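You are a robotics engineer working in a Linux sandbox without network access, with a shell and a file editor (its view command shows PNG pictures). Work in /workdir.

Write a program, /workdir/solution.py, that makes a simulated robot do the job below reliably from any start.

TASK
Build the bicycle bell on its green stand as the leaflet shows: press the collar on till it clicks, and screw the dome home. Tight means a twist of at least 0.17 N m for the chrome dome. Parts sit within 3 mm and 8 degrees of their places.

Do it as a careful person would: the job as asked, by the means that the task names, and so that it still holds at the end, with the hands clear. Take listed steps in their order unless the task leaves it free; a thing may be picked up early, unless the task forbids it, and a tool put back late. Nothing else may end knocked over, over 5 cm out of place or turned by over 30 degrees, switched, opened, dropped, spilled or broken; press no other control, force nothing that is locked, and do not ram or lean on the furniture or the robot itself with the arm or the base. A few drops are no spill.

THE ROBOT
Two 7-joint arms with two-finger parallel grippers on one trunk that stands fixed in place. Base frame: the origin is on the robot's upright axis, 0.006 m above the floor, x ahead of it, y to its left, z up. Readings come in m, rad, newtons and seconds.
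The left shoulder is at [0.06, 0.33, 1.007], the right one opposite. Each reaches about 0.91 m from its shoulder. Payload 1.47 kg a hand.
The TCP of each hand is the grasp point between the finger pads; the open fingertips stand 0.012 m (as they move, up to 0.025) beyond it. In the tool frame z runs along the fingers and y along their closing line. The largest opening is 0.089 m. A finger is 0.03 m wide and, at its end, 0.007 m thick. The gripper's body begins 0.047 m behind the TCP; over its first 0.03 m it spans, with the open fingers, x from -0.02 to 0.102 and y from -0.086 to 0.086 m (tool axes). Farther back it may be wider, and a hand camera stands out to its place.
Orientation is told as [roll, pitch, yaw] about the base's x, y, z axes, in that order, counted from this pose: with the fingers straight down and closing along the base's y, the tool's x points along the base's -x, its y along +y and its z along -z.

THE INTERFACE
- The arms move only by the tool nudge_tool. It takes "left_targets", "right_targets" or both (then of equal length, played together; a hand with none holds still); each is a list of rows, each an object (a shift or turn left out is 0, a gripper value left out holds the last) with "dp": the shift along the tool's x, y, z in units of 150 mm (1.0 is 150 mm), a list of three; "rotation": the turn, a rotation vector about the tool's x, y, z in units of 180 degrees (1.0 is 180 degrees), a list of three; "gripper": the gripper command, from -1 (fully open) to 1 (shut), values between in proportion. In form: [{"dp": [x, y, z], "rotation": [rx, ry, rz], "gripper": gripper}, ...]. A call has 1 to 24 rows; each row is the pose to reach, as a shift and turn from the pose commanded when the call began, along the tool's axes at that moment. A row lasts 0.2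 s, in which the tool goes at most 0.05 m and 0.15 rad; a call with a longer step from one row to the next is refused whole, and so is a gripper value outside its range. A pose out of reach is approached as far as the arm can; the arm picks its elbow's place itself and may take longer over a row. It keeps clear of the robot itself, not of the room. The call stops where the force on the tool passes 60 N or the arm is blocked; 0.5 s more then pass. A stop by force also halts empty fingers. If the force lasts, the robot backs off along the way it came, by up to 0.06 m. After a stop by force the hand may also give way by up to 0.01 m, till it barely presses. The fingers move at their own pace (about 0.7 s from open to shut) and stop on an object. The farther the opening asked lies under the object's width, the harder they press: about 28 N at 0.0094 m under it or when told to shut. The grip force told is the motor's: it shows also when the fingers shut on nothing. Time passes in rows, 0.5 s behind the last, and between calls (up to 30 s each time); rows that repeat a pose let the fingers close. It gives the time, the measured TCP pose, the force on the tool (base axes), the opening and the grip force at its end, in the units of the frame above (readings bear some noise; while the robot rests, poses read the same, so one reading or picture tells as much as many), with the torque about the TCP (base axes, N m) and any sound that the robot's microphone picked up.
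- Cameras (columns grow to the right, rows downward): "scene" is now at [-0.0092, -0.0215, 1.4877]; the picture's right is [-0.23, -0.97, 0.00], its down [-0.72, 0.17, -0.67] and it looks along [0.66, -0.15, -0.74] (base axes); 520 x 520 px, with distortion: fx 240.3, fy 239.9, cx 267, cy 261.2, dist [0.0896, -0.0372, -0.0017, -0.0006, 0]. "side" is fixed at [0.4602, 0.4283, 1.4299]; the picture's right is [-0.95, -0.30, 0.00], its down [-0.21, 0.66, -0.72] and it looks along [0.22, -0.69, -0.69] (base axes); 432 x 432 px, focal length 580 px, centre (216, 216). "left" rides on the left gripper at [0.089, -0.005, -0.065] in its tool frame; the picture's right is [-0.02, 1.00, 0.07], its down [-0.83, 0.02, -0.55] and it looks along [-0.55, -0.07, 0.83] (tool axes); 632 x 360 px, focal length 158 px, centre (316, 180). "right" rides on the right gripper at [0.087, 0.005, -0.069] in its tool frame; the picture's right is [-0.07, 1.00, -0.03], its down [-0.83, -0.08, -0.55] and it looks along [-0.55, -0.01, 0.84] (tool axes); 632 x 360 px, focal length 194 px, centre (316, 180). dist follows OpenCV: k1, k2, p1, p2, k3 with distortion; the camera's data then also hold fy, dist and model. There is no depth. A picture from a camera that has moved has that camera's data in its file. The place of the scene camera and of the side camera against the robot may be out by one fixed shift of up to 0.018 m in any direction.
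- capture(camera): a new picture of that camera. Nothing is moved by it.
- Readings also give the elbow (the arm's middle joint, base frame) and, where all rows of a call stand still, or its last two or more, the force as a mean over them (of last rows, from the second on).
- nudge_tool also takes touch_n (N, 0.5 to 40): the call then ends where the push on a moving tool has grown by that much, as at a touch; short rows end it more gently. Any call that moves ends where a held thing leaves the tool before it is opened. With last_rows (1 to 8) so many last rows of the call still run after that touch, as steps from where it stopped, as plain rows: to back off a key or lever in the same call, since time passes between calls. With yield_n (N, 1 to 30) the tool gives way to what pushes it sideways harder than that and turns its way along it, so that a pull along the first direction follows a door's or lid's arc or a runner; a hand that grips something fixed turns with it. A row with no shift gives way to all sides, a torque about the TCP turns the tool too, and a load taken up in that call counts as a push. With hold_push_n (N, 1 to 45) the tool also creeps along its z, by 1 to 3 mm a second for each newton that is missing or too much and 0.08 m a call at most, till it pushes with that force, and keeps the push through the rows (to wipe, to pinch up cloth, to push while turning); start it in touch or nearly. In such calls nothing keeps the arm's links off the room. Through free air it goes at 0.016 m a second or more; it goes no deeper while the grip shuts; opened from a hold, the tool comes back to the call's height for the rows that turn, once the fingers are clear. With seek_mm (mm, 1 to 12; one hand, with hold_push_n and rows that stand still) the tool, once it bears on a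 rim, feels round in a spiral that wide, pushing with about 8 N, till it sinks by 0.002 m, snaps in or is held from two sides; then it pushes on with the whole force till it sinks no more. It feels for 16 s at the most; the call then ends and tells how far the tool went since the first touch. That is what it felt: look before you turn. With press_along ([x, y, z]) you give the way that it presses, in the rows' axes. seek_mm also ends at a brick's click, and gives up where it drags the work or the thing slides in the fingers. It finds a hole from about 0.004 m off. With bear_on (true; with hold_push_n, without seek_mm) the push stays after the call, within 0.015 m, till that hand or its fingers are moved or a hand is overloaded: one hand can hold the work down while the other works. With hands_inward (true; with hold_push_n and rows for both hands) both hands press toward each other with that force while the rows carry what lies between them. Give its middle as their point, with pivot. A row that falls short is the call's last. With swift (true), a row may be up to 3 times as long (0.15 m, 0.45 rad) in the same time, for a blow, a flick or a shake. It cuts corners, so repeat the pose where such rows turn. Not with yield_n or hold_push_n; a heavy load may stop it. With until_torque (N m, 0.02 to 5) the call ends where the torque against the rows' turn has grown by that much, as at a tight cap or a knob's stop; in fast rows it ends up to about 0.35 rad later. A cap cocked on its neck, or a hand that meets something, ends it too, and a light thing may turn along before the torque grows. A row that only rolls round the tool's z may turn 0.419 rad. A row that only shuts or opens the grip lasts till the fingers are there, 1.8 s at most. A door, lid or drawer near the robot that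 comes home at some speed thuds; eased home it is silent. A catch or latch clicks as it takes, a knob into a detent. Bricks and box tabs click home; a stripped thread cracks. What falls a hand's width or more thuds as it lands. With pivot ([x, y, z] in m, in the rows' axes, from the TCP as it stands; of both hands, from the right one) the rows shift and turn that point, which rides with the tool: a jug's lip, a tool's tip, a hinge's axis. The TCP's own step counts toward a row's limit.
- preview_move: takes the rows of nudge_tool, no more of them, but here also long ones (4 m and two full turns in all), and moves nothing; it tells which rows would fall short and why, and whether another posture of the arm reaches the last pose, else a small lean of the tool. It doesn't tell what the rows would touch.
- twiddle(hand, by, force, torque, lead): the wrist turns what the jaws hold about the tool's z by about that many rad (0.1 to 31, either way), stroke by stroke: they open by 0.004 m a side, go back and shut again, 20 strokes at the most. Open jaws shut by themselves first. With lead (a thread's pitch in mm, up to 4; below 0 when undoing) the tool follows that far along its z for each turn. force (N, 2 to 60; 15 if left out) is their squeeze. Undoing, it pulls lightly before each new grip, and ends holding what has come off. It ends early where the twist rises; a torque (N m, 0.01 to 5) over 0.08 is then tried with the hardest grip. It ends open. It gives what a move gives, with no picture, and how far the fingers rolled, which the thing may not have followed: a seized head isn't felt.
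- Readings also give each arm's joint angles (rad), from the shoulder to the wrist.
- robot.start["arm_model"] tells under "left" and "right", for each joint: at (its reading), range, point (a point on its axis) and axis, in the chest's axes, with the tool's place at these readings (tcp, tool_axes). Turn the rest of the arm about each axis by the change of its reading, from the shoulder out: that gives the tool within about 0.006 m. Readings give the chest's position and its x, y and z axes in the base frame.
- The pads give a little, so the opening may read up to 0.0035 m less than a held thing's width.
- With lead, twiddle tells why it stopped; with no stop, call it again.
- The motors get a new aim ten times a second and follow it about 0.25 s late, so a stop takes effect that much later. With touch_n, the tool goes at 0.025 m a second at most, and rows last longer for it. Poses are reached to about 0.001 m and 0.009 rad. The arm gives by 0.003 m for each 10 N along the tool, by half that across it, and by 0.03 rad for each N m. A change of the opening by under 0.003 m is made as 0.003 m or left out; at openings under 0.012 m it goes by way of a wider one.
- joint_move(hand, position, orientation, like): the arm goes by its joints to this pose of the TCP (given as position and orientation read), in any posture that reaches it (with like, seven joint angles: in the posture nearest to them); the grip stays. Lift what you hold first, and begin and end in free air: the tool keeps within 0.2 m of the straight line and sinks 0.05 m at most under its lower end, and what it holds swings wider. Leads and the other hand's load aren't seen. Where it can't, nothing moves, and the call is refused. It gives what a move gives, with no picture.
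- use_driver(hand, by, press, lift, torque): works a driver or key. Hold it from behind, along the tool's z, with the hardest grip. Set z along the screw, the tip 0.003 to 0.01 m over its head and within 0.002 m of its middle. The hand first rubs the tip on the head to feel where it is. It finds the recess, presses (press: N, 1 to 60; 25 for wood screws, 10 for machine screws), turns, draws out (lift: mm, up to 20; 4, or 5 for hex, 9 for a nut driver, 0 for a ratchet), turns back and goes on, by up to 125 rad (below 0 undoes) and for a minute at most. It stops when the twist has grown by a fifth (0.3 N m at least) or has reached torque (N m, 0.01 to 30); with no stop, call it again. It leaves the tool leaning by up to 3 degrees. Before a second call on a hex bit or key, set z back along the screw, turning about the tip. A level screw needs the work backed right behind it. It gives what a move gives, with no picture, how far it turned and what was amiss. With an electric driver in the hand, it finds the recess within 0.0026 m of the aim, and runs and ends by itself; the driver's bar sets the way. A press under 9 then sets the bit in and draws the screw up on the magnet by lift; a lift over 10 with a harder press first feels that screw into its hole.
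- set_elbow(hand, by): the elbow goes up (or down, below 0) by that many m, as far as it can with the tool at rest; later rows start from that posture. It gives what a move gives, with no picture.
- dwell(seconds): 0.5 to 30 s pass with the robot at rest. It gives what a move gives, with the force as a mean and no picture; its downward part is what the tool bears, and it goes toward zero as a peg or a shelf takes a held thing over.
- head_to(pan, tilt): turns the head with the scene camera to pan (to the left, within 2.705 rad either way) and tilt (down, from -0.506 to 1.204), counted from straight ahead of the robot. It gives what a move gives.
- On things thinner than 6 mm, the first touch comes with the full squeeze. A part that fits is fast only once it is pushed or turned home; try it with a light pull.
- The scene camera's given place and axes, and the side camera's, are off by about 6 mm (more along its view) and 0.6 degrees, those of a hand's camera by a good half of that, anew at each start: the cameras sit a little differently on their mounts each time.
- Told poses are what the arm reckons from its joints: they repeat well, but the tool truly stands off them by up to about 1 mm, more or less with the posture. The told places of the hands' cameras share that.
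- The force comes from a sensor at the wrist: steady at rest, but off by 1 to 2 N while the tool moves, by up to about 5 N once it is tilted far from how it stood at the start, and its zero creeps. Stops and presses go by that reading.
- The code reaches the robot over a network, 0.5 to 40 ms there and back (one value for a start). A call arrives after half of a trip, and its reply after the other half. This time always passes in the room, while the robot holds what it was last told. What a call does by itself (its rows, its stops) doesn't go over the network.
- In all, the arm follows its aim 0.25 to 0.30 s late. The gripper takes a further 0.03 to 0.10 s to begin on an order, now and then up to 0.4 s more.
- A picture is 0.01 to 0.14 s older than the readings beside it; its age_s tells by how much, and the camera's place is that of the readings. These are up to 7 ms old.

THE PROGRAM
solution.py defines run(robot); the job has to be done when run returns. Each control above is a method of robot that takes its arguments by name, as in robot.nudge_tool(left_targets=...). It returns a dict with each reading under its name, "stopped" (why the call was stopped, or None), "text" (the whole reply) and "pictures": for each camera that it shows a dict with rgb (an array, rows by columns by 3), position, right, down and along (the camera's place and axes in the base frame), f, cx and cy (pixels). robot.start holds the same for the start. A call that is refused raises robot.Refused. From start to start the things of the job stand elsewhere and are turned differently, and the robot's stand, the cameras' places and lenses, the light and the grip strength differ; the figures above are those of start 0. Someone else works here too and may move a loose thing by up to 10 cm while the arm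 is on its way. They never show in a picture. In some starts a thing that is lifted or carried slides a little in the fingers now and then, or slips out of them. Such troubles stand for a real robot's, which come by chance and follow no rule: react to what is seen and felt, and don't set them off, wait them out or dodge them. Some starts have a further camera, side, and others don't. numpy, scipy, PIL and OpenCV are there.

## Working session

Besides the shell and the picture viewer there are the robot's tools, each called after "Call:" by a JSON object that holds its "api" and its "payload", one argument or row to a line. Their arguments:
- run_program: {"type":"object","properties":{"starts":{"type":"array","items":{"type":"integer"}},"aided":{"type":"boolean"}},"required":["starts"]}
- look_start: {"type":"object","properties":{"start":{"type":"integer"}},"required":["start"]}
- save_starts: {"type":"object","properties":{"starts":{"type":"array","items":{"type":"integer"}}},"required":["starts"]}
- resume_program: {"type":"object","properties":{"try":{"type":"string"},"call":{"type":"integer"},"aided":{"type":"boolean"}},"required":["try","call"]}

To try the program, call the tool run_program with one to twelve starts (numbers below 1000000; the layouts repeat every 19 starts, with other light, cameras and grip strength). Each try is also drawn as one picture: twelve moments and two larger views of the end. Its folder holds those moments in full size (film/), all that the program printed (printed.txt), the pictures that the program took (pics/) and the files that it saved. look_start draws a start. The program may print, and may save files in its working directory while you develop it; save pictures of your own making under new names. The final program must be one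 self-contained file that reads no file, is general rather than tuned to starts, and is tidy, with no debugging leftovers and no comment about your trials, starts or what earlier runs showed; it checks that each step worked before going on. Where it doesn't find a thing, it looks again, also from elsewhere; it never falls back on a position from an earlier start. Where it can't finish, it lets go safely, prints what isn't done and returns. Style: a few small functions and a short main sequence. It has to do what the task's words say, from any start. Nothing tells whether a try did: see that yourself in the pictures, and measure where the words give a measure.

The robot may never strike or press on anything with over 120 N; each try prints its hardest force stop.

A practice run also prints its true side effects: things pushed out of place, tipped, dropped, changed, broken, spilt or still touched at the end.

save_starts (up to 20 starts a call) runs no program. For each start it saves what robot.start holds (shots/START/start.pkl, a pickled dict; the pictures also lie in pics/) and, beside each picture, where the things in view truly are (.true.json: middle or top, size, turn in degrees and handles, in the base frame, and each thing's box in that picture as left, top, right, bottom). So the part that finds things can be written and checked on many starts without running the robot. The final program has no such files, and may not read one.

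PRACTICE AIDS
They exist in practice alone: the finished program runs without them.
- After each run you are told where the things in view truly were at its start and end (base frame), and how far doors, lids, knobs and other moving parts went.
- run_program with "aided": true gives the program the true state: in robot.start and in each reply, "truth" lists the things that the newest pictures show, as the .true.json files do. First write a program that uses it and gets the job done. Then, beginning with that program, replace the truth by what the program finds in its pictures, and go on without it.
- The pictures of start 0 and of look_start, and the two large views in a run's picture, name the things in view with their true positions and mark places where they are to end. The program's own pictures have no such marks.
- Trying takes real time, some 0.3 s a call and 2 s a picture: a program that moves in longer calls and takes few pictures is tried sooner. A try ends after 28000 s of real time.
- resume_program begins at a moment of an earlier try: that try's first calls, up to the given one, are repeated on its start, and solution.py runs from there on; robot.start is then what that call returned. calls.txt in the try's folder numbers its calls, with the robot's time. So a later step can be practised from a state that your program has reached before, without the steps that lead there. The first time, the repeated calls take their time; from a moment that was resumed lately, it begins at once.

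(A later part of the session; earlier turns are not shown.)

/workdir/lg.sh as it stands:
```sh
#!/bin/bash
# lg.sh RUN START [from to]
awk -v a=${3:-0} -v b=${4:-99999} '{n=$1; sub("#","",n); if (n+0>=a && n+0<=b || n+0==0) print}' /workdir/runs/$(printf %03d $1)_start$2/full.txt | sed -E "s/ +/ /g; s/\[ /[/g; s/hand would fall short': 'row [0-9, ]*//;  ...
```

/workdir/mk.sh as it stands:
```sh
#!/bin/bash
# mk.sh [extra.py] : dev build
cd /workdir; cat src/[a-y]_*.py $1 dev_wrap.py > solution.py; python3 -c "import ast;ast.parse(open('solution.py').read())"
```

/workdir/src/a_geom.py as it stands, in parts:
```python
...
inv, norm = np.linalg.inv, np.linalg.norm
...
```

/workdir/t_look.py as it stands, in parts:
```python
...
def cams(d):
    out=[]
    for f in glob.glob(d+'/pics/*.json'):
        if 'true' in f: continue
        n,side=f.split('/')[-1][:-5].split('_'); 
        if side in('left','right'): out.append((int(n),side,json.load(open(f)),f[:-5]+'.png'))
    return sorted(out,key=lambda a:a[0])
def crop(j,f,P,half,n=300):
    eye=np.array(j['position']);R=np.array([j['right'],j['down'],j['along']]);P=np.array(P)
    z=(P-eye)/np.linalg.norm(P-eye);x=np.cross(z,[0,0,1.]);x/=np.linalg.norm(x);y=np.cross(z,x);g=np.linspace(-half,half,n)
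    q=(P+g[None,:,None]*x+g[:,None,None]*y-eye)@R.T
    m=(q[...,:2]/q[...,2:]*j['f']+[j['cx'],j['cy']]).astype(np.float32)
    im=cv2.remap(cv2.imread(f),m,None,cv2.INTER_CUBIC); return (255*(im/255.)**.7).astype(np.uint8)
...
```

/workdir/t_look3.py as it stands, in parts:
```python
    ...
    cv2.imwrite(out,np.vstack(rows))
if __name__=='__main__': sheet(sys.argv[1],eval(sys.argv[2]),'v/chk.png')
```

```bash
cd /workdir; cat t_look.py; cat > t_l159.py <<'E'
from t_look import *
C=cams('runs/079_start159')
P=(0.709,-0.231,0.829)
sel=[c for c in C if 395<=int(c[0])<=530]
ims=[]
for c in sel:
    Q=P if np.linalg.norm(np.array(c[2]['position'])-P)<.2 and int(c[0]) not in (411,415,422) else (0.695,-0.297,0.758)
    im=crop(c[2],c[3],Q,.025,240).copy()
    cv2.putText(im,f'{c[0]}',(4,16),0,.5,(0,255,255),1); ims.append(im)
while len(ims)%6: ims.append(0*ims[0])
cv2.imwrite('v/chk.png',np.vstack([np.hstack(ims[i:i+6]) for i in range(0,len(ims),6)]))
E
python3 t_l159.py; sed -n 400,470p runs/079_start159/calls.txt | tr '\n' ';'
```

```text
import json,glob,numpy as np,cv2
def cams(d):
    out=[]
    for f in glob.glob(d+'/pics/*.json'):
        if 'true' in f: continue
        n,side=f.split('/')[-1][:-5].split('_'); 
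        if side in('left','right'): out.append((int(n),side,json.load(open(f)),f[:-5]+'.png'))
    return sorted(out,key=lambda a:a[0])
def crop(j,f,P,half,n=300):
    eye=np.array(j['position']);R=np.array([j['right'],j['down'],j['along']]);P=np.array(P)
    z=(P-eye)/np.linalg.norm(P-eye);x=np.cross(z,[0,0,1.]);x/=np.linalg.norm(x);y=np.cross(z,x);g=np.linspace(-half,half,n)
    q=(P+g[None,:,None]*x+g[:,None,None]*y-eye)@R.T
    m=(q[...,:2]/q[...,2:]*j['f']+[j['cx'],j['cy']]).astype(np.float32)
    im=cv2.remap(cv2.imread(f),m,None,cv2.INTER_CUBIC); return (255*(im/255.)**.7).astype(np.uint8)
if __name__=='__main__':
    rows=[]
    for s,P in ((126,(.657,-.084,.82)),(139,(.68,.029,.814)),(127,(.642,-.207,.832))):
        C=[c for c in cams(f'runs/067_start{s}') if np.linalg.norm(np.array(c[2]['position'])-P)<.15]
        print(s,[c[0] for c in C][-18:])
        ims=[]
        for c in C[-13:-9]+C[-1:]:
            im=crop(c[2],c[3],P,.04,260); cv2.putText(im,f'{s}:{c[0]}',(4,16),0,.5,(0,255,255),1); ims.append(im)
        rows.append(np.hstack(ims))
    cv2.imwrite('v/chk67.png',np.vstack(rows))
    print([(c[0],c[1][0]) for c in cams('runs/067_start116')][20:60])
400 759.2 s dwell;401 759.2 s capture;402 763.4 s nudge_tool;403 764.5 s dwell;404 764.5 s capture;405 768.7 s nudge_tool;406 772.8 s nudge_tool;407 775.4 s nudge_tool;408 777.3 s nudge_tool;409 778.9 s nudge_tool;410 780.4 s nudge_tool;411 782.5 s nudge_tool;412 784.4 s nudge_tool;413 787.0 s nudge_tool;414 789.5 s nudge_tool;415 792.6 s nudge_tool;416 795.1 s nudge_tool;417 796.7 s nudge_tool;418 798.9 s nudge_tool;419 800.9 s nudge_tool;420 802.7 s nudge_tool;421 803.7 s dwell;422 803.7 s capture;423 808.6 s nudge_tool;424 809.6 s dwell;425 809.6 s capture;426 815.2 s nudge_tool;427 817.2 s nudge_tool;428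 818.2 s dwell;429 818.2 s capture;430 821.1 s nudge_tool;431 822.1 s dwell;432 822.1 s capture;433 827.0 s nudge_tool;434 828.0 s dwell;435 828.0 s capture;436 832.1 s nudge_tool;437 833.1 s dwell;438 833.1 s capture;439 837.6 s nudge_tool;440 843.0 s nudge_tool;441 844.0 s nudge_tool;442 846.4 s nudge_tool;443 848.1 s nudge_tool;444 849.9 s nudge_tool;445 851.4 s nudge_tool;446 853.8 s nudge_tool;447 855.4 s nudge_tool;448 858.0 s nudge_tool;449 860.5 s nudge_tool;450 863.1 s nudge_tool;451 864.7 s nudge_tool;452 866.3 s nudge_tool;453 868.4 s nudge_tool;454 870.4 s nudge_tool;455 872.0 s nudge_tool;456 873.1 s dwell;457 873.1 s capture;458 878.0 s nudge_tool;459 879.0 s dwell;460 879.0 s capture;461 882.4 s nudge_tool;462 883.4 s dwell;463 883.4 s capture;464 886.1 s dwell;465 887.1 s dwell;466 888.4 s nudge_tool;467 889.3 s joint_move;468 893.8 s nudge_tool;469 894.8 s joint_move;470 898.9 s nudge_tool;
```

View /workdir/v/chk.png

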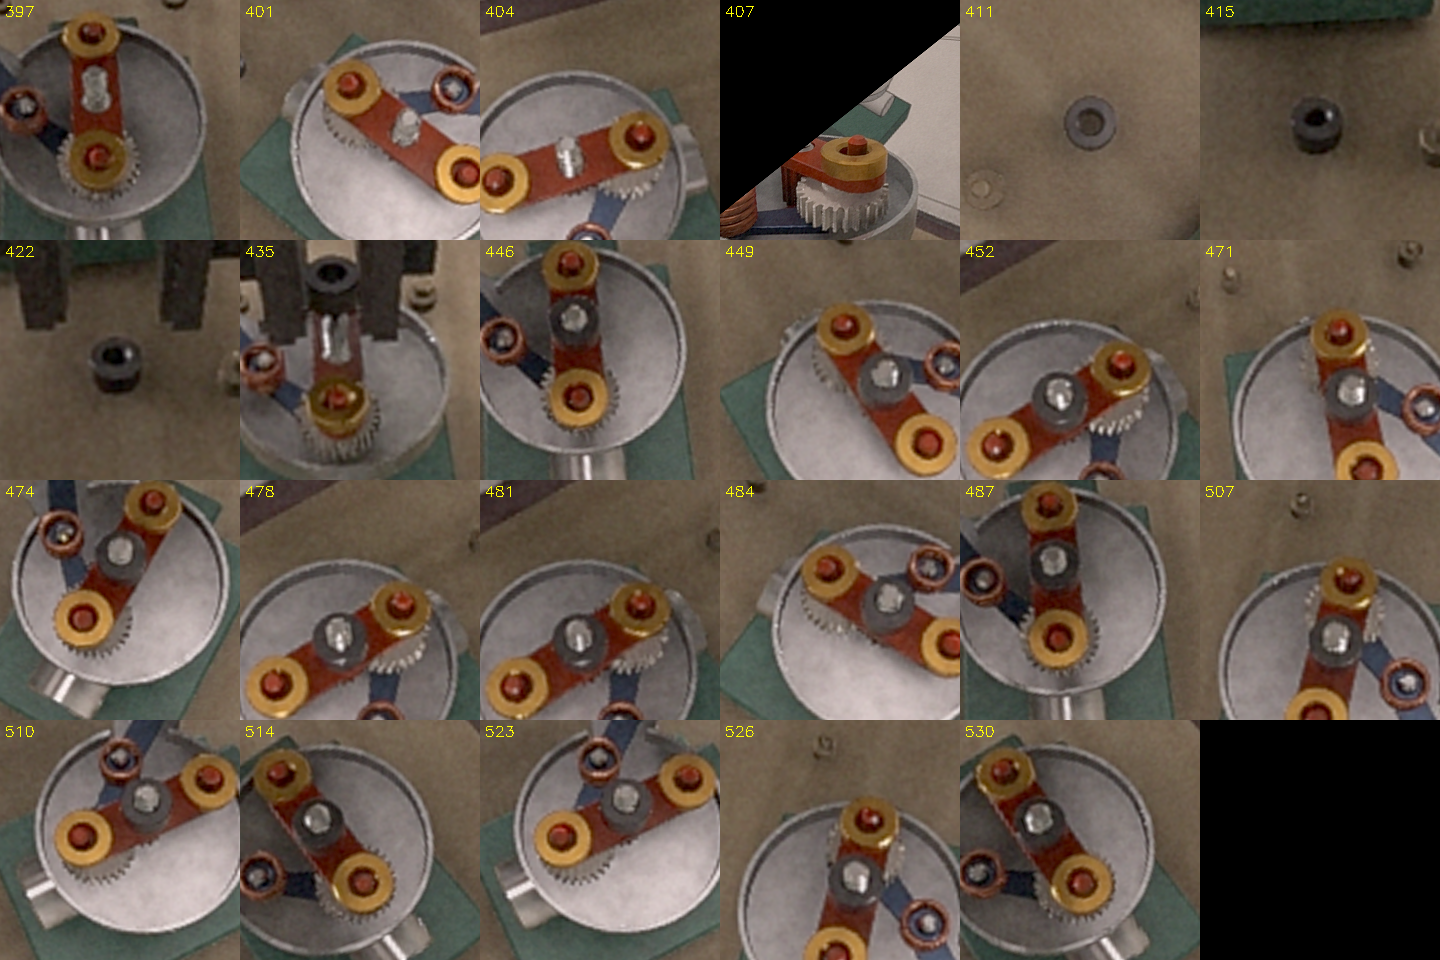

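```bash
cd /workdir && ./mk.sh; cat src/e_bench.py
```

```text
# ---------------------------------------------------------------- the bench

CLEAR, PROUD, ELBOW_LIMIT = 10.0, 4.5, 430.0


class Ground:
    """The heights of the table, the boards and the bell, where a part may lie."""

    def __init__(self, bench):
        self.origin = bench.board_pose @ shift(-320, -150, -bench.size * BOARD_THICKNESS)
        self.points = apply(self.origin, plane((0, 740, 2), (0, 270, 2), 0))
        flat, far = self.points.reshape(-1, 3), 1e7
        supports = bench.things()[1:3] + [(part.shape, part.pose) for part in bench.parts[:3] if part.fitted]
        flat[:, 2] += far * np.max([shape.exits(apply(inv(pose), flat), far * UP) for shape, pose in supports], 0)

    def under(self, points):
        columns, rows, _ = np.moveaxis(apply(inv(self.origin), points) / 2, -1, 0).round().astype(int)
        return self.points[rows.clip(0, len(self.points) - 1), columns.clip(0, len(self.points[0]) - 1), 2]


class Bench:
    """What is known of the work place, and the ways of the hands through it."""

    def __init__(self, robot):
        self.robot, self.clarity = robot, 1.0
        self.hands = [Hand(robot, side) for side in ("left", "right")]
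        # Until the stand is found, it is sought at arm's length ahead, with the hands within the shoulders' width.
        self.set_kit(shift(690, 0, 755) @ turn(z=-np.pi / 2), 1.0, aside=200)

    def set_kit(self, pose, size, aside=320):
        self.pose, self.board_pose, self.size = pose, pose, size
        self.stand, self.parts = stand_shape(size), kit_parts(size)
        self.set_next_edge(-250)
        for hand, side in zip(self.hands, (1, -1)):
            hand.home = shift(*apply(pose, (-aside * side, -150, 305))) @ turn(z=-side * np.pi / 2) @ DOWN

    def set_next_edge(self, edge):
        self.next_edge = edge
        self.boards, self.surroundings = boards_shape(self.size, edge), surroundings_shape(self.size, edge)
        self.ground = Ground(self)

    def seat(self, part):
        """Where the part belongs; the rings' pins turn with the spinner."""
        spinner = self.parts[3]
        if part.name == "ring" and self.on_pin(spinner):
            return spinner.pose @ inv(spinner.seat) @ part.seat
        return self.pose @ part.seat

    def on_pin(self, part, proud=PROUD, askew=180):
        """Tells whether the part is in its place, though maybe so much too high and so many degrees askew."""
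        return not part.lost and any(
            norm(at(error)[:2]) < 1.8 and abs(at(error)[2]) < proud and lean(error) < 6.5 * DEG
            and (part.symmetry == ROUND or abs(heading(error)) <= askew * DEG)
            for error in inv(self.seat(part)) @ part.pose @ part.twins)

    def seated(self, part):
        return self.on_pin(part, 2, 5)

    def astray(self, part):
        """Tells whether the part has fallen into the bell."""
        x, y, z = apply(inv(self.pose), part.middle()) / self.size
        return np.hypot(x, y) < 28 and z > FLOOR - 3 and not (part.fitted or self.on_pin(part))

    def other(self, hand):
        return self.hands[hand is self.hands[0]]

    def pegs(self, part):
        return [self.board_pose @ shift(*self.size * np.array(peg[1:4])) for peg in PEGS if peg[0] == part.name]

    def things(self, but=None):
        """Shapes and poses of the surroundings, the boards, the stand and the parts at rest."""
        away = [but] + [hand.load for hand in self.hands]
        if but and but.name == "spinner":
            away += [part for part in self.parts if part.name == "ring" and part.fitted]
        return [(self.surroundings, self.board_pose), (self.boards, self.board_pose), (self.stand, self.pose),
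                *[(part.shape, part.pose) for part in self.parts if not part.lost and part not in away]]

    def room(self, hand, pose):
        """The room about a hand and its load, if it stood at this pose."""
        other = self.other(hand)
        things = [*self.things(), (hand_shape(round(other.opening)), other.pose)]
        room = gap(hand_shape(round(hand.opening)), pose, things)
        return gap(hand.load.shape, pose @ hand.grip, self.things(), room) if hand.load else room

    def apart(self, hand, *poses):
        """Tells whether the hand can rise from these poses without coming near the other one, when that is parked."""
        shape, home = hand_shape(round(OPEN)), self.other(hand).home
        return all(gap(shape, hand.raised(pose, at(self.pose)[2] + height), [(shape, home)]) > CLEAR + 3
                   for pose in poses for height in (70, 130))

    def passable(self, hand, stations, room=CLEAR):
        return all(hand.reaches(pose, -4) and self.room(hand, pose) > room
                   for leg in itertools.pairwise(stations) for pose in hand.line(*leg, 12))

    def clear_over(self, hand, pose, height=0.0):
        """The lowest pose over this one that has room all round, and at least this height over the board."""
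        lowest = max(at(pose)[2], at(self.pose)[2] + height)
        poses = [hand.raised(pose, z) for z in lowest + np.arange(0, 200, 5)]
        return next((pose for pose in poses if self.room(hand, pose) > CLEAR + 1), poses[-1])

    def crossings(self, hand, start, end):
        """Ways between two clear poses. Those for a load keep it low, and beside the bell rather than over it."""
        way = at(end) - at(start)
        if hand.load and way[2] > 20:
            for short in (60, 85, 110):
                near = shift(*-way[:2] * min(1, short / (norm(way[:2]) + 1))) @ end
                yield [start, shift(z=-way[2]) @ near, near, end]
        yield [start, end]
        if hand.load:
            line = hand.line(start, end)
            halfway = line[len(line) // 2]
            for aside in (60, -60, 80):
                yield [start, shift(*(apply(self.pose, (0, aside, 0)) - at(halfway))[:2]) @ halfway, end]

    def route(self, hand, goal):
        """A free way: straight, or else up, across and down. None if there is none."""
        if not hand.load and self.passable(hand, [hand.pose, goal]):
            return [goal]
        leaving, arriving = (min(1, self.room(hand, pose) - 0.7) for pose in (hand.pose, goal))
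        for height in (55, 70, 85, 105, 130, 160, 200, 260):
            start, end = (self.clear_over(hand, pose, height) for pose in (hand.pose, goal))
            if self.passable(hand, [hand.pose, start], leaving) and self.passable(hand, [end, goal], max(arriving, 0)):
                for crossing in self.crossings(hand, start, end):
                    if self.passable(hand, crossing):
                        return crossing + [goal]
        return None

    def elbow_room(self, hand):
        """How far the elbow may still go toward the wall to the right of the board."""
        return ELBOW_LIMIT - apply(inv(self.board_pose), hand.elbow)[0]

    def elbow_swing(self, hand, goal):
        """How far a move may take the elbow that way: it follows the wrist, and swings as the hand rolls."""
        way = apply(goal, FLANGE) - apply(hand.pose, FLANGE)
        return 70 + way @ self.board_pose[:3, 0] / 2 + 20 * (hand.wrist(hand.pose)[1] - hand.wrist(goal)[1])

    def travel(self, hand, goal):
        """Goes by a free way; near the wall in stages, between which the elbow is raised off it."""
        if not (route := self.route(hand, goal)):
            raise Trouble(f"no way is free for the {hand.side} hand")
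        stages = [route]
        if self.elbow_swing(hand, goal) > self.elbow_room(hand):
            stages = [[pose] for leg in itertools.pairwise([hand.pose, *route]) for pose in hand.line(*leg)[::-8][::-1]]
        for stage in stages:
            if self.elbow_room(hand) < 40:
                say('  elbow', self.elbow_room(hand))  #dev
                hand.raise_elbow()
            hand.glide(*stage, step=20 if hand.load else 30)

    def park(self, but=None):
        for hand in self.hands:
            if hand is not but and norm(at(hand.pose) - at(hand.home)) > 10:
                self.travel(hand, hand.home)

    def move(self, hand, goal):
        self.park(but=hand)
        self.travel(hand, goal)

    def set_jaws(self, hand, opening):
        """Sets empty jaws, after rising as far as they need for room."""
        sweep = [hand_shape(width) for width in {round(width) for width in np.linspace(opening, hand.opening, 8)}]
        for height in range(0, 150, 15):
            pose = hand.raised(hand.pose, at(hand.pose)[2] + height)
            if all(gap(shape, pose, self.things()) > 8 for shape in sweep):
                break
        if height:
            hand.glide(pose)
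        hand.set_jaws(opening)

    def viewpoint(self, hand, target, distance, roll, pitch=0):
        """The best pose with this roll from which the hand's camera sees the target, or None."""
        outward = turn(z=np.arctan2(*(target - hand.shoulder)[1::-1]))
        choices = itertools.product((0, 20, 45, 80, 130), (0, 12, 24, 36), (20, 35, 8))
        for farther, tilt, dip in sorted(choices, key=lambda c: c[0] + c[1] + abs(c[2] - 20)):
            sight = apply(turn(y=-dip * DEG), (0, 0, distance + farther))
            pose = (shift(*target) @ outward @ turn(y=-tilt * DEG) @ turn(z=roll + np.pi) @ turn(y=pitch * DEG)
                    @ DOWN @ shift(*-at(hand.mount) - sight))
            eye = apply(pose, at(hand.mount))
            hidden = (shape.hides(apply(inv(place), [target + 12 * UP]), apply(inv(place), eye))[0]
                      for shape, place in self.things()[:3] if norm((target - at(self.pose))[:2]) > 30)
            high = at(pose)[2] > at(self.pose)[2] + 42
            if high and hand.reaches(pose, 6) and self.room(hand, pose) > CLEAR + 3 and not any(hidden):
                return pose
        return None

    def look_from(self, hand, pose):
        """A list with the picture from this pose, or an empty one if there is no way to it."""
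        self.park(but=hand)
        if pose is None or not self.route(hand, pose):
            return []
        self.move(hand, pose)
        return [hand.look()]

    def inspect(self, target, distance=115, count=3, hands=None, pitch=0, least=1):
        """Pictures of a place from different sides."""
        hand = min(hands or self.hands, key=lambda hand: (not hand.load, norm(target - hand.shoulder)))
        self.park(but=hand)
        if not hand.load:
            self.set_jaws(hand, OPEN)
        poses = [self.viewpoint(hand, target, distance, roll, pitch) for roll in np.linspace(-2.3, 2.3, 11)]
        poses = [pose for pose in poses if pose is not None]
        sights = np.array([apply(pose, at(hand.mount)) - target for pose in poses]).reshape(-1, 3)
        costs, views = norm(sights, axis=1), []
        for _ in poses:
            best = np.argmin(costs + [6 * abs(hand.wrist(pose)[1] - hand.wrist(hand.pose)[1]) for pose in poses])
            views += self.look_from(hand, poses[best])
            costs += 200 * (0.6 - norm(unit(sights) - unit(sights[best]), axis=1)).clip(0)
            if len(views) == count:
                break
        if len(views) < least:
            raise Trouble("a place cannot be seen")
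        return views
```

Call:
{"api": "run_program", "payload": {
  "starts": [159,173,147],
  "aided": true
}}

```text
start 159: the program ran to its end; ended at 2438 s after 1168 calls; force stops 0; side effects: none; picture: runs/080_start159/film.png
truly, at the start (base frame, m): thumb lever middle [0.784, -0.075, 0.764], turned -145.0 degrees; lever spring middle [0.743, -0.162, 0.758], turned -24.0 degrees; cog middle [0.683, -0.138, 0.764], turned -1.0 degrees; spinner middle [0.706, -0.099, 0.764], turned -132.0 degrees; striker ring middle [0.65, -0.294, 0.764], turned -114.0 degrees; striker ring middle [0.642, -0.341, 0.764], turned 91.0 degrees; collar middle [0.695, -0.297, 0.758], turned -35.0 degrees; chrome dome middle [0.717, -0.488, 0.753], turned -21.0 degrees; black lock nut middle [0.687, 0.087, 0.763], turned -100.0 degrees; hub cone middle [0.745, 0.076, 0.764], turned -100.0 degrees; snap ring middle [0.749, 0.15, 0.764], turned -100.0 degrees; hub sprocket middle [0.747, 0.239, 0.763], turned -100.0 degrees; driver middle [0.816, 0.073, 0.765], turned -100.0 degrees
truly, at the end (base frame, m): thumb lever middle [0.691, -0.217, 0.822], turned -96.0 degrees; lever spring middle [0.695, -0.224, 0.818], turned -158.0 degrees; cog middle [0.71, -0.241, 0.817], turned -7.0 degrees; spinner middle [0.711, -0.228, 0.822], turned -96.0 degrees; striker ring middle [0.713, -0.213, 0.827], turned -115.0 degrees; striker ring middle [0.709, -0.243, 0.827], turned -130.0 degrees; collar middle [0.711, -0.228, 0.829], turned -24.0 degrees; chrome dome middle [0.717, -0.488, 0.753], turned -21.0 degrees; lock washer middle [0.688, 0.141, 0.764], turned -100.0 degrees; black lock nut middle [0.687, 0.087, 0.763], turned -100.0 degrees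; hub cone middle [0.745, 0.076, 0.764], turned -100.0 degrees; snap ring middle [0.749, 0.15, 0.764], turned -100.0 degrees; hub sprocket middle [0.747, 0.239, 0.763], turned -100.0 degrees; driver middle [0.816, 0.073, 0.765], turned -100.0 degrees; ball cage middle [0.832, 0.151, 0.764], turned -100.0 degrees; ball ring middle [0.844, 0.233, 0.761], turned -100.0 degrees
hen it is upside down
Trouble: the collar is caught
Trouble: the collar is caught
Trouble: the collar is caught
Trouble: the collar is caught
Trouble: the collar is caught
Trouble: the collar is caught
Trouble: the jaws closed to 4 mm on a part of 11 mm
Trouble: the collar is caught
Trouble: the fingers did not get down to the collar
Trouble: the fingers did not get down to the collar
Trouble: the jaws closed to 0 mm on a part of 11 mm
Trouble: the collar is not to be seen
Not done: collar, dome

start 173: the program ran to its end; ended at 1320 s after 664 calls; force stops 0; side effects: none; picture: runs/080_start173/film.png
truly, at the start (base frame, m): thumb lever middle [0.611, 0.049, 0.759], turned -175.0 degrees; cog middle [0.613, -0.117, 0.77], turned -116.0 degrees; spinner middle [0.704, -0.037, 0.77], turned -151.0 degrees; striker ring middle [0.586, -0.273, 0.77], turned -84.0 degrees; striker ring middle [0.579, -0.319, 0.77], turned 96.0 degrees; chrome dome middle [0.687, -0.366, 0.771], turned -40.0 degrees; black lock nut middle [0.609, 0.119, 0.77], turned -96.0 degrees; lock washer middle [0.605, 0.174, 0.771], turned -96.0 degrees; bell base middle [0.637, -0.201, 0.802], turned -98.0 degrees; hub cone middle [0.669, 0.113, 0.771], turned -96.0 degrees; bicycle bell board middle [0.634, -0.2, 0.761], turned -98.0 degrees; snap ring middle [0.666, 0.188, 0.771], turned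 -96.0 degrees
truly, at the end (base frame, m): thumb lever middle [0.614, -0.193, 0.828], turned -100.0 degrees; lever spring middle [0.617, -0.2, 0.824], turned 153.0 degrees; cog middle [0.631, -0.217, 0.823], turned -134.0 degrees; spinner middle [0.633, -0.205, 0.828], turned -100.0 degrees; striker ring middle [0.636, -0.19, 0.833], turned -86.0 degrees; striker ring middle [0.631, -0.221, 0.833], turned 48.0 degrees; chrome dome middle [0.633, -0.205, 0.836], turned -77.0 degrees; lock washer middle [0.605, 0.174, 0.771], turned -96.0 degrees; black lock nut middle [0.609, 0.119, 0.77], turned -96.0 degrees; hub cone middle [0.669, 0.113, 0.771], turned -96.0 degrees; snap ring middle [0.666, 0.188, 0.771], turned -96.0 degrees; hub sprocket middle [0.658, 0.278, 0.77], turned -96.0 degrees; driver middle [0.74, 0.116, 0.772], turned -96.0 degrees; ball cage middle [0.751, 0.196, 0.764], turned -96.0 degrees; ball ring middle [0.757, 0.28, 0.768], turned -96.0 degrees; axle stand middle [0.736, 0.382, 0.823], turned -96.0 degrees
The bell is built.

start 147: the program ran to its end; ended at 1652 s after 819 calls; force stops 0; side effects: none; picture: runs/080_start147/film.png
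truly, at the start (base frame, m): thumb lever middle [0.687, 0.083, 0.756], turned -114.0 degrees; lever spring middle [0.673, -0.049, 0.755], turned 4.0 degrees; cog middle [0.593, -0.043, 0.755], turned -177.0 degrees; spinner middle [0.659, 0.019, 0.756], turned 46.0 degrees; striker ring middle [0.576, -0.225, 0.755], turned 82.0 degrees; striker ring middle [0.573, -0.279, 0.755], turned 70.0 degrees; collar middle [0.656, -0.23, 0.755], turned -94.0 degrees; chrome dome middle [0.563, -0.378, 0.754], turned 15.0 degrees; black lock nut middle [0.571, 0.169, 0.752], turned -94.0 degrees; lock washer middle [0.564, 0.225, 0.753], turned -94.0 degrees; bell base middle [0.629, -0.137, 0.792], turned -94.0 degrees; hub cone middle [0.632, 0.165, 0.754], turned -94.0 degrees; bicycle bell board middle [0.625, -0.137, 0.745], turned -94.0 degrees; snap ring middle [0.627, 0.241, 0.753], turned -94.0 degrees
truly, at the end (base frame, m): thumb lever middle [0.603, -0.127, 0.822], turned -95.0 degrees; lever spring middle [0.606, -0.136, 0.818], turned -89.0 degrees; cog middle [0.624, -0.154, 0.816], turned 164.0 degrees; spinner middle [0.626, -0.139, 0.822], turned 85.0 degrees; striker ring middle [0.624, -0.156, 0.828], turned 82.0 degrees; striker ring middle [0.627, -0.121, 0.828], turned 51.0 degrees; collar middle [0.626, -0.139, 0.831], turned -95.0 degrees; chrome dome middle [0.626, -0.139, 0.831], turned 167.0 degrees; lock washer middle [0.564, 0.225, 0.753], turned -94.0 degrees; black lock nut middle [0.571, 0.169, 0.752], turned -94.0 degrees; hub cone middle [0.632, 0.165, 0.754], turned -94.0 degrees; snap ring middle [0.627, 0.241, 0.753], turned -94.0 degrees; hub sprocket middle [0.615, 0.334, 0.753], turned -94.0 degrees; driver middle [0.705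, 0.17, 0.755], turned -94.0 degrees; ball cage middle [0.714, 0.253, 0.754], turned -94.0 degrees; ball ring middle [0.716, 0.34, 0.75], turned -94.0 degrees
Trouble: the stand cannot be measured
The bell is built.
```

```bash
cd /workdir; grep -n "heard\|touch \|pressed\|kit" runs/080_start159/full.txt | cut -c1-220 | head -20; n=$(grep -m1 "pressed" runs/080_start159/full.txt | sed 's/#//' | awk '{print $1}'); ./lg.sh 80 159 $((n-50)) $((n+90)) | grep -v "ring\|lever\|spinner"; grep kit runs/080_start147/full.txt runs/080_start173/full.txt
```

```text
1:#62 kit 0.69 0.61 [ 705.18 -222.83  753.5 ] [  0.92  -7.8  -11.56] 0.92 14 [ 1.59  3.85  4.09  0.07  0.32 -0.14  0.09  1.14 -0.74 -0.07  0.98 -2.49  0.2  -0.06  0.28 -0.09 -1.12  0.77]
110:   #414 nudge_tool stopped in row 6 (right hand): the force on the tool changed by as much as was asked; the  {'heard': 'snap'} 
111:#414  touch 0.73 7.3 0.0
113:#417  pressed 45 True [-0.27 -0.58  0.33] 4.5 [-4.4 -0.2  3.5]
#370 confirm collar 0.56 [74.8 2.5 -0. ] lean 0 | true d [0.4 -0.7 1. ] tilt 0
#371 plan collar right FIT w 11.1 16.1 tilt [-0. -0.] ends 0 at [-0. 0. 72.] yaw 0 grip [0. -0. 27.] room 2.35
#375 hover 0.52 True [0.19 -0.72 -0. ]
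#381 closed 10.7 11.1 [-0.3 0.2 0.7]
#382 lifted 10.7 [0.3 0.1 0. ]
#383 lifted 10.7 [0.2 0.1 0.1]
#388 stand 0.83 1 [-0.17 0.02] 0.03
#388 in hand [0.79 0.29 0.25 0.61 0.27 0.29] [0.25 0.02 0.26]
#388 held [1. 0.6 88.8] lean 0 | true d [0.5 0.3 1.2] tilt 0
 #392 nudge_tool row 5: touch {} 
#393 lowered [0.19 -0.63 4.33] [-0.5 0. 0.9]
#405 stand 0.88 1 [-0.07 0.13] 0.15
#405 review collar [0.37 0.33 0.22 0.18 0.13] [0.09 -0.14 0.64] 0.0 [0.8 0.2 72.5] lean 1 | true d [0.9 -0. 1.5] tilt 0
 #413 nudge_tool row 9: touch {} 
 #414 nudge_tool row 6: touch {'heard': 'snap'} 
#414 touch 0.73 7.3 0.0
 #417 nudge_tool row 10: the arm was blocked (hand on something outside); the comma {} 
#417 pressed 45 True [-0.27 -0.58 0.33] 4.5 [-4.4 -0.2 3.5]
#430 stand 0.91 1 [0.21 -0.04] -0.14
#430 review collar [0.41 0.36 0.23 0.16 0.11] [0.17 0.04 -0.17] 0.39 [0.9 0.6 71.7] lean 1 | true d [0.5 0.1 0.3] tilt 0
Trouble: the collar went down without a click, as it does when it is upside down
#447 confirm collar 0.39 [0.6 0.7 78.9] lean 180 | true d [0.4 -0.1 0.1] tilt 0
#448 plan collar right interim w 11.1 25.1 tilt [35. -31.] ends 114 at [159. -11. 15.] yaw 45 grip [-8. 0. 21.] room 0.86
#453 hover 0.35 True [0.39 0.35 0. ]
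#459 closed 10.7 11.1 [-0.7 -0.1 2.4]
#460 caught [0.3 -0.5 -3.6] [-0.7 -0.7 0.3]
Trouble: the collar is caught
#481 confirm collar 0.39 [0.8 1.2 78.7] lean 180 | true d [0.9 -0.9 0.3] tilt 0
#482 plan collar right interim w 11.1 25.1 tilt [48. -18.] ends 114 at [117. 2. 12.] yaw 135 grip [-11. 0. 21.] room 1.4
#486 hover 0.25 True [0.24 0.08 0. ]
#492 closed 11.2 11.1 [-1.3 -1. 1. ]
#493 caught [-0.9 -0.5 -5.7] [-0.9 -0.5 1.1]
Trouble: the collar is caught
Trouble: the collar is caught
Trouble: the collar is caught
Trouble: the collar is caught
Trouble: the collar is caught
Trouble: the jaws closed to 4 mm on a part of 11 mm
Trouble: the collar is caught
Trouble: the fingers did not get down to the collar
Trouble: the fingers did not get down to the collar
Trouble: the jaws closed to 0 mm on a part of 11 mm
Trouble: the collar is not to be seen
Not done: collar, dome
runs/080_start147/full.txt:#62 kit 0.24 0.51 [ 632.41 -126.28  760.87] [-0.03 -1.54 -0.91] 1.02 14 [ 2.12 -2.11 -0.11 -0.23  0.16 -0.3  -0.43  0.1  -0.22 -2.5   1.68 -2.77 -0.14  0.26 -0.37  0.43 -0.08  0.23]
runs/080_start147/full.txt:#124 kit 0.69 0.74 [ 629.65 -137.68  744.8 ] [-0.34 -0.17  1.56] 1.05 14 [ 2.42 -1.7  -0.15 -0.28  0.14  0.01  0.33  0.3   0.29 -1.24  1.51 -2.64 -0.04 -0.11  0.11 -0.33 -0.31 -0.31]
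runs/080_start173/full.txt:#62 kit 0.71 0.74 [ 638.6  -201.81  760.94] [-0.93 -0.45  0.47] 0.91 14 [ 3.7   0.63  1.92 -0.01 -0.08  0.11  0.44 -0.28  0.02 -1.46 -0.16  5.28 -0.32 -0.01  0.26 -0.43  0.29 -0.03]
```

```bash
cd /workdir && grep -ho "'heard': '[^']*'" runs/*/full.txt | sort | uniq -c; for f in runs/*/full.txt; do grep -A1 "snap" $f | grep -v "snap\|^--" | awk -v f=$f '{print $2}' ; done | sort | uniq -c; grep -c "snap" runs/*/full.txt | awk -F: '$2>1'; cat src/c_vision.py; cat reg.sh
```

```text
     91 'heard': 'snap'
      8 'heard': 'thud'
      1 'heard': 'thud, thud'
      1 'heard': 'thud, thud, thud'
      2 1
      1 BLOCK
     87 pressed
      1 touch
runs/056_start82/full.txt:2
runs/057_start82/full.txt:2


# ---------------------------------------------------------------- pictures

CONTRASTS = np.array([[0.33, 0.34, 0.33], [1, -1, 0], [0.35, 0.35, -0.7]], np.float32)
TINTS = np.array([[0.33, 0.34, 0.33], [1, -1, 0], [0, 1, -1]], np.float32)
GLARE = 5.45


def camera_pose(picture):
    pose = shift(*1000 * np.array(picture["position"]))
    pose[:3, :3] = np.transpose([picture["right"], picture["down"], picture["along"]])
    return pose


def sample(image, pixels, how=cv2.INTER_LINEAR):
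    """The image's values at an array of (column, row) places."""
    flat = pixels.reshape(-1, 2).astype(np.float32)
    padded = np.vstack([flat, np.zeros((1000 - len(flat) % 1000, 2), np.float32)]).reshape(-1, 1000, 2)
    values = cv2.remap(image, padded, None, how, borderMode=cv2.BORDER_REPLICATE)
    return values.reshape(-1, *image.shape[2:])[:len(flat)].reshape(*pixels.shape[:-1], *image.shape[2:])


class View:
    """A picture from a hand's camera."""

    def __init__(self, picture, hand):
        self.hand, self.rgb, self.focal = hand, picture["rgb"], picture["f"]
        self.centre = np.array([picture["cx"], picture["cy"]]) - 0.5
        self.told_tool = camera_pose(picture) @ inv(hand.told_mount)
        self.opening = hand.opening
        self.contrasts = cv2.GaussianBlur(self.rgb.astype(np.float32) @ CONTRASTS.T, (0, 0), 0.7)
        self.tints = np.log(self.rgb.astype(np.float32) + 8) @ TINTS.T
        self.likeness = {}

    @property
    def tool(self):
        return shift(*self.hand.arm_error) @ self.told_tool

    @property
    def camera(self):
        return self.tool @ self.hand.mount

    def pixels(self, points, pose=np.eye(4)):
        local = apply(inv(self.camera) @ pose, points)
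        return self.centre + self.focal * local[..., :2] / local[..., 2:].clip(1)

    def shows(self, points, screens=()):
        """Which of the points are in the picture, and hidden neither by the jaws nor by the screens."""
        pixels = self.pixels(points)
        shown = ((pixels > 3) & (pixels < np.array(self.rgb.shape[1::-1]) - (4, 50))).all(1)
        for shape, pose in [(jaw_shape(max(0, round(self.opening - 1))), self.tool @ shift(z=0.6)), *screens]:
            shown[shown] = ~shape.hides(apply(inv(pose), points[shown]), apply(inv(pose), at(self.camera)))
        return shown

    def tints_at(self, points, screens=()):
        """Brightness, red over green and green over blue (as logarithms); masked where out of sight."""
        hidden = ~self.shows(points.reshape(-1, 3), screens)
        return np.ma.array(sample(self.tints, self.pixels(points)), mask=hidden.repeat(3))

    def outline(self, shape, pose, screens=()):
        """The visible edge points of a shape, their pixels, and the directions across the edges there."""
        index = shape.outline(apply(inv(pose), at(self.camera)))
        index = index[self.shows(apply(pose, shape.points[index]), screens)] if screens is not None else index
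        points = shape.points[index]
        pixels = self.pixels(points, pose)
        along = unit(self.pixels(points + 0.1 * shape.tangents[index], pose) - pixels)
        return points, pixels, along[:, ::-1] * (1, -1)

    def nearest_edges(self, pixels, across, reach):
        """How far across from each pixel the picture has an edge, and how clear that is (0 to 1)."""
        offsets = np.arange(-reach - 1, reach + 1.1, 0.5)
        line = sample(self.contrasts, pixels[:, None] + offsets[:, None] * across[:, None], cv2.INTER_CUBIC)
        slope = norm(line[:, 2:] - line[:, :-2], axis=2) / (line[..., 0].mean(1, keepdims=True) + 30)
        before, here, after, offsets = slope[:, :-2], slope[:, 1:-1], slope[:, 2:], offsets[2:-2]
        clear = (here >= before) * (here >= after) * here ** 2 / (here ** 2 + 0.06 ** 2)
        best = np.arange(len(pixels)), np.argmax(clear * np.exp(-2 * (offsets / reach) ** 2), axis=1)
        between = (after[best] - before[best]) / (2 * here[best] - before[best] - after[best] + 1e-9)
        return offsets[best[1]] + 0.25 * between.clip(-1, 1), clear[best]

    def agreement(self, shape, pose, screens=()):
        """The share of a shape's outline that lies on edges of the picture."""
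        _, pixels, across = self.outline(shape, pose, screens)
        offsets, clear = self.nearest_edges(pixels, across, 2)
        return np.sum(clear * np.exp(-offsets ** 2)) / (len(pixels) + 3)


def fit(layers, place, spread, reaches):
    """Finds the parameters that put outlines on the pictures' edges.

    A layer is (view, shape, screens), and place(parameters) gives the pose of each. The parameters are
    expected within their spread of zero. Each round looks for edges within one of the reaches (pixels).
    """
    spread = np.asarray(spread, float)
    state = np.zeros(len(spread))
    for reach in reaches:
        matches, clear = [], []
        for (view, shape, screens), pose in zip(layers, place(state * spread)):
            points, pixels, across = view.outline(shape, pose, screens)
            offsets, weights = view.nearest_edges(pixels, across, reach)
            matches.append((view, points, pixels + offsets[:, None] * across, across))
            clear.append(weights)

        def misses(trial):
            return np.concatenate([((view.pixels(points, pose) - edges) * across).sum(1)
                                   for (view, points, edges, across), pose in zip(matches, place(trial * spread))])

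        miss, step = misses(state), np.zeros(len(state))
        slopes = np.array([(misses(state + 1e-3 * axis) - miss) / 1e-3 for axis in np.eye(len(state))])
        for _ in range(6):
            weighted = slopes * np.concatenate(clear) / (1 + ((miss + step @ slopes) / (0.25 * reach)) ** 2) / reach
            step = -np.linalg.solve(weighted @ slopes.T + np.eye(len(state)), weighted @ miss + state)
        state += step
    place(state * spread)
    return state * spread


def fit_pose(views, shape, pose, spread, reaches=(5, 4, 3, 2, 2), screens=()):
    """Refines the pose of a thing at rest; the spread is along and about the base axes."""
    def place(change):
        return [about(apply(pose, shape.middle), nudge(change)) @ pose] * len(views)

    return place(fit([(view, shape, screens) for view in views], place, spread, reaches))[0]
export OMP_NUM_THREADS=1 OPENBLAS_NUM_THREADS=1; (python3 t16.py 20:0 21:2 20:3 20:4 20:7 20:8 20:10 15:3 > /tmp/a.txt &  python3 t16.py 15:1 15:5 15:6 15:11 15:16 15:17 > /tmp/b.txt; wait); cat /tmp/a.txt /tmp/b.txt
```

```bash
cd /workdir && cat > t_l173.py <<'E'
from t_look import *
import sys
C=cams('runs/079_start173')
P=(0.636,-0.203,0.825)
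print(len(C))
a,b=int(sys.argv[1]),int(sys.argv[2])
ims=[]
for c in C[a:b]:
    im=crop(c[2],c[3],P,.07,160).copy()
    cv2.putText(im,f'{c[0]}{c[1][0]}',(4,16),0,.5,(0,255,255),1); ims.append(im)
while len(ims)%10: ims.append(0*ims[0])
cv2.imwrite('v/chk.png',np.vstack([np.hstack(ims[i:i+10]) for i in range(0,len(ims),10)]))
E
python3 t_l173.py 20 100
```

```text
169
```

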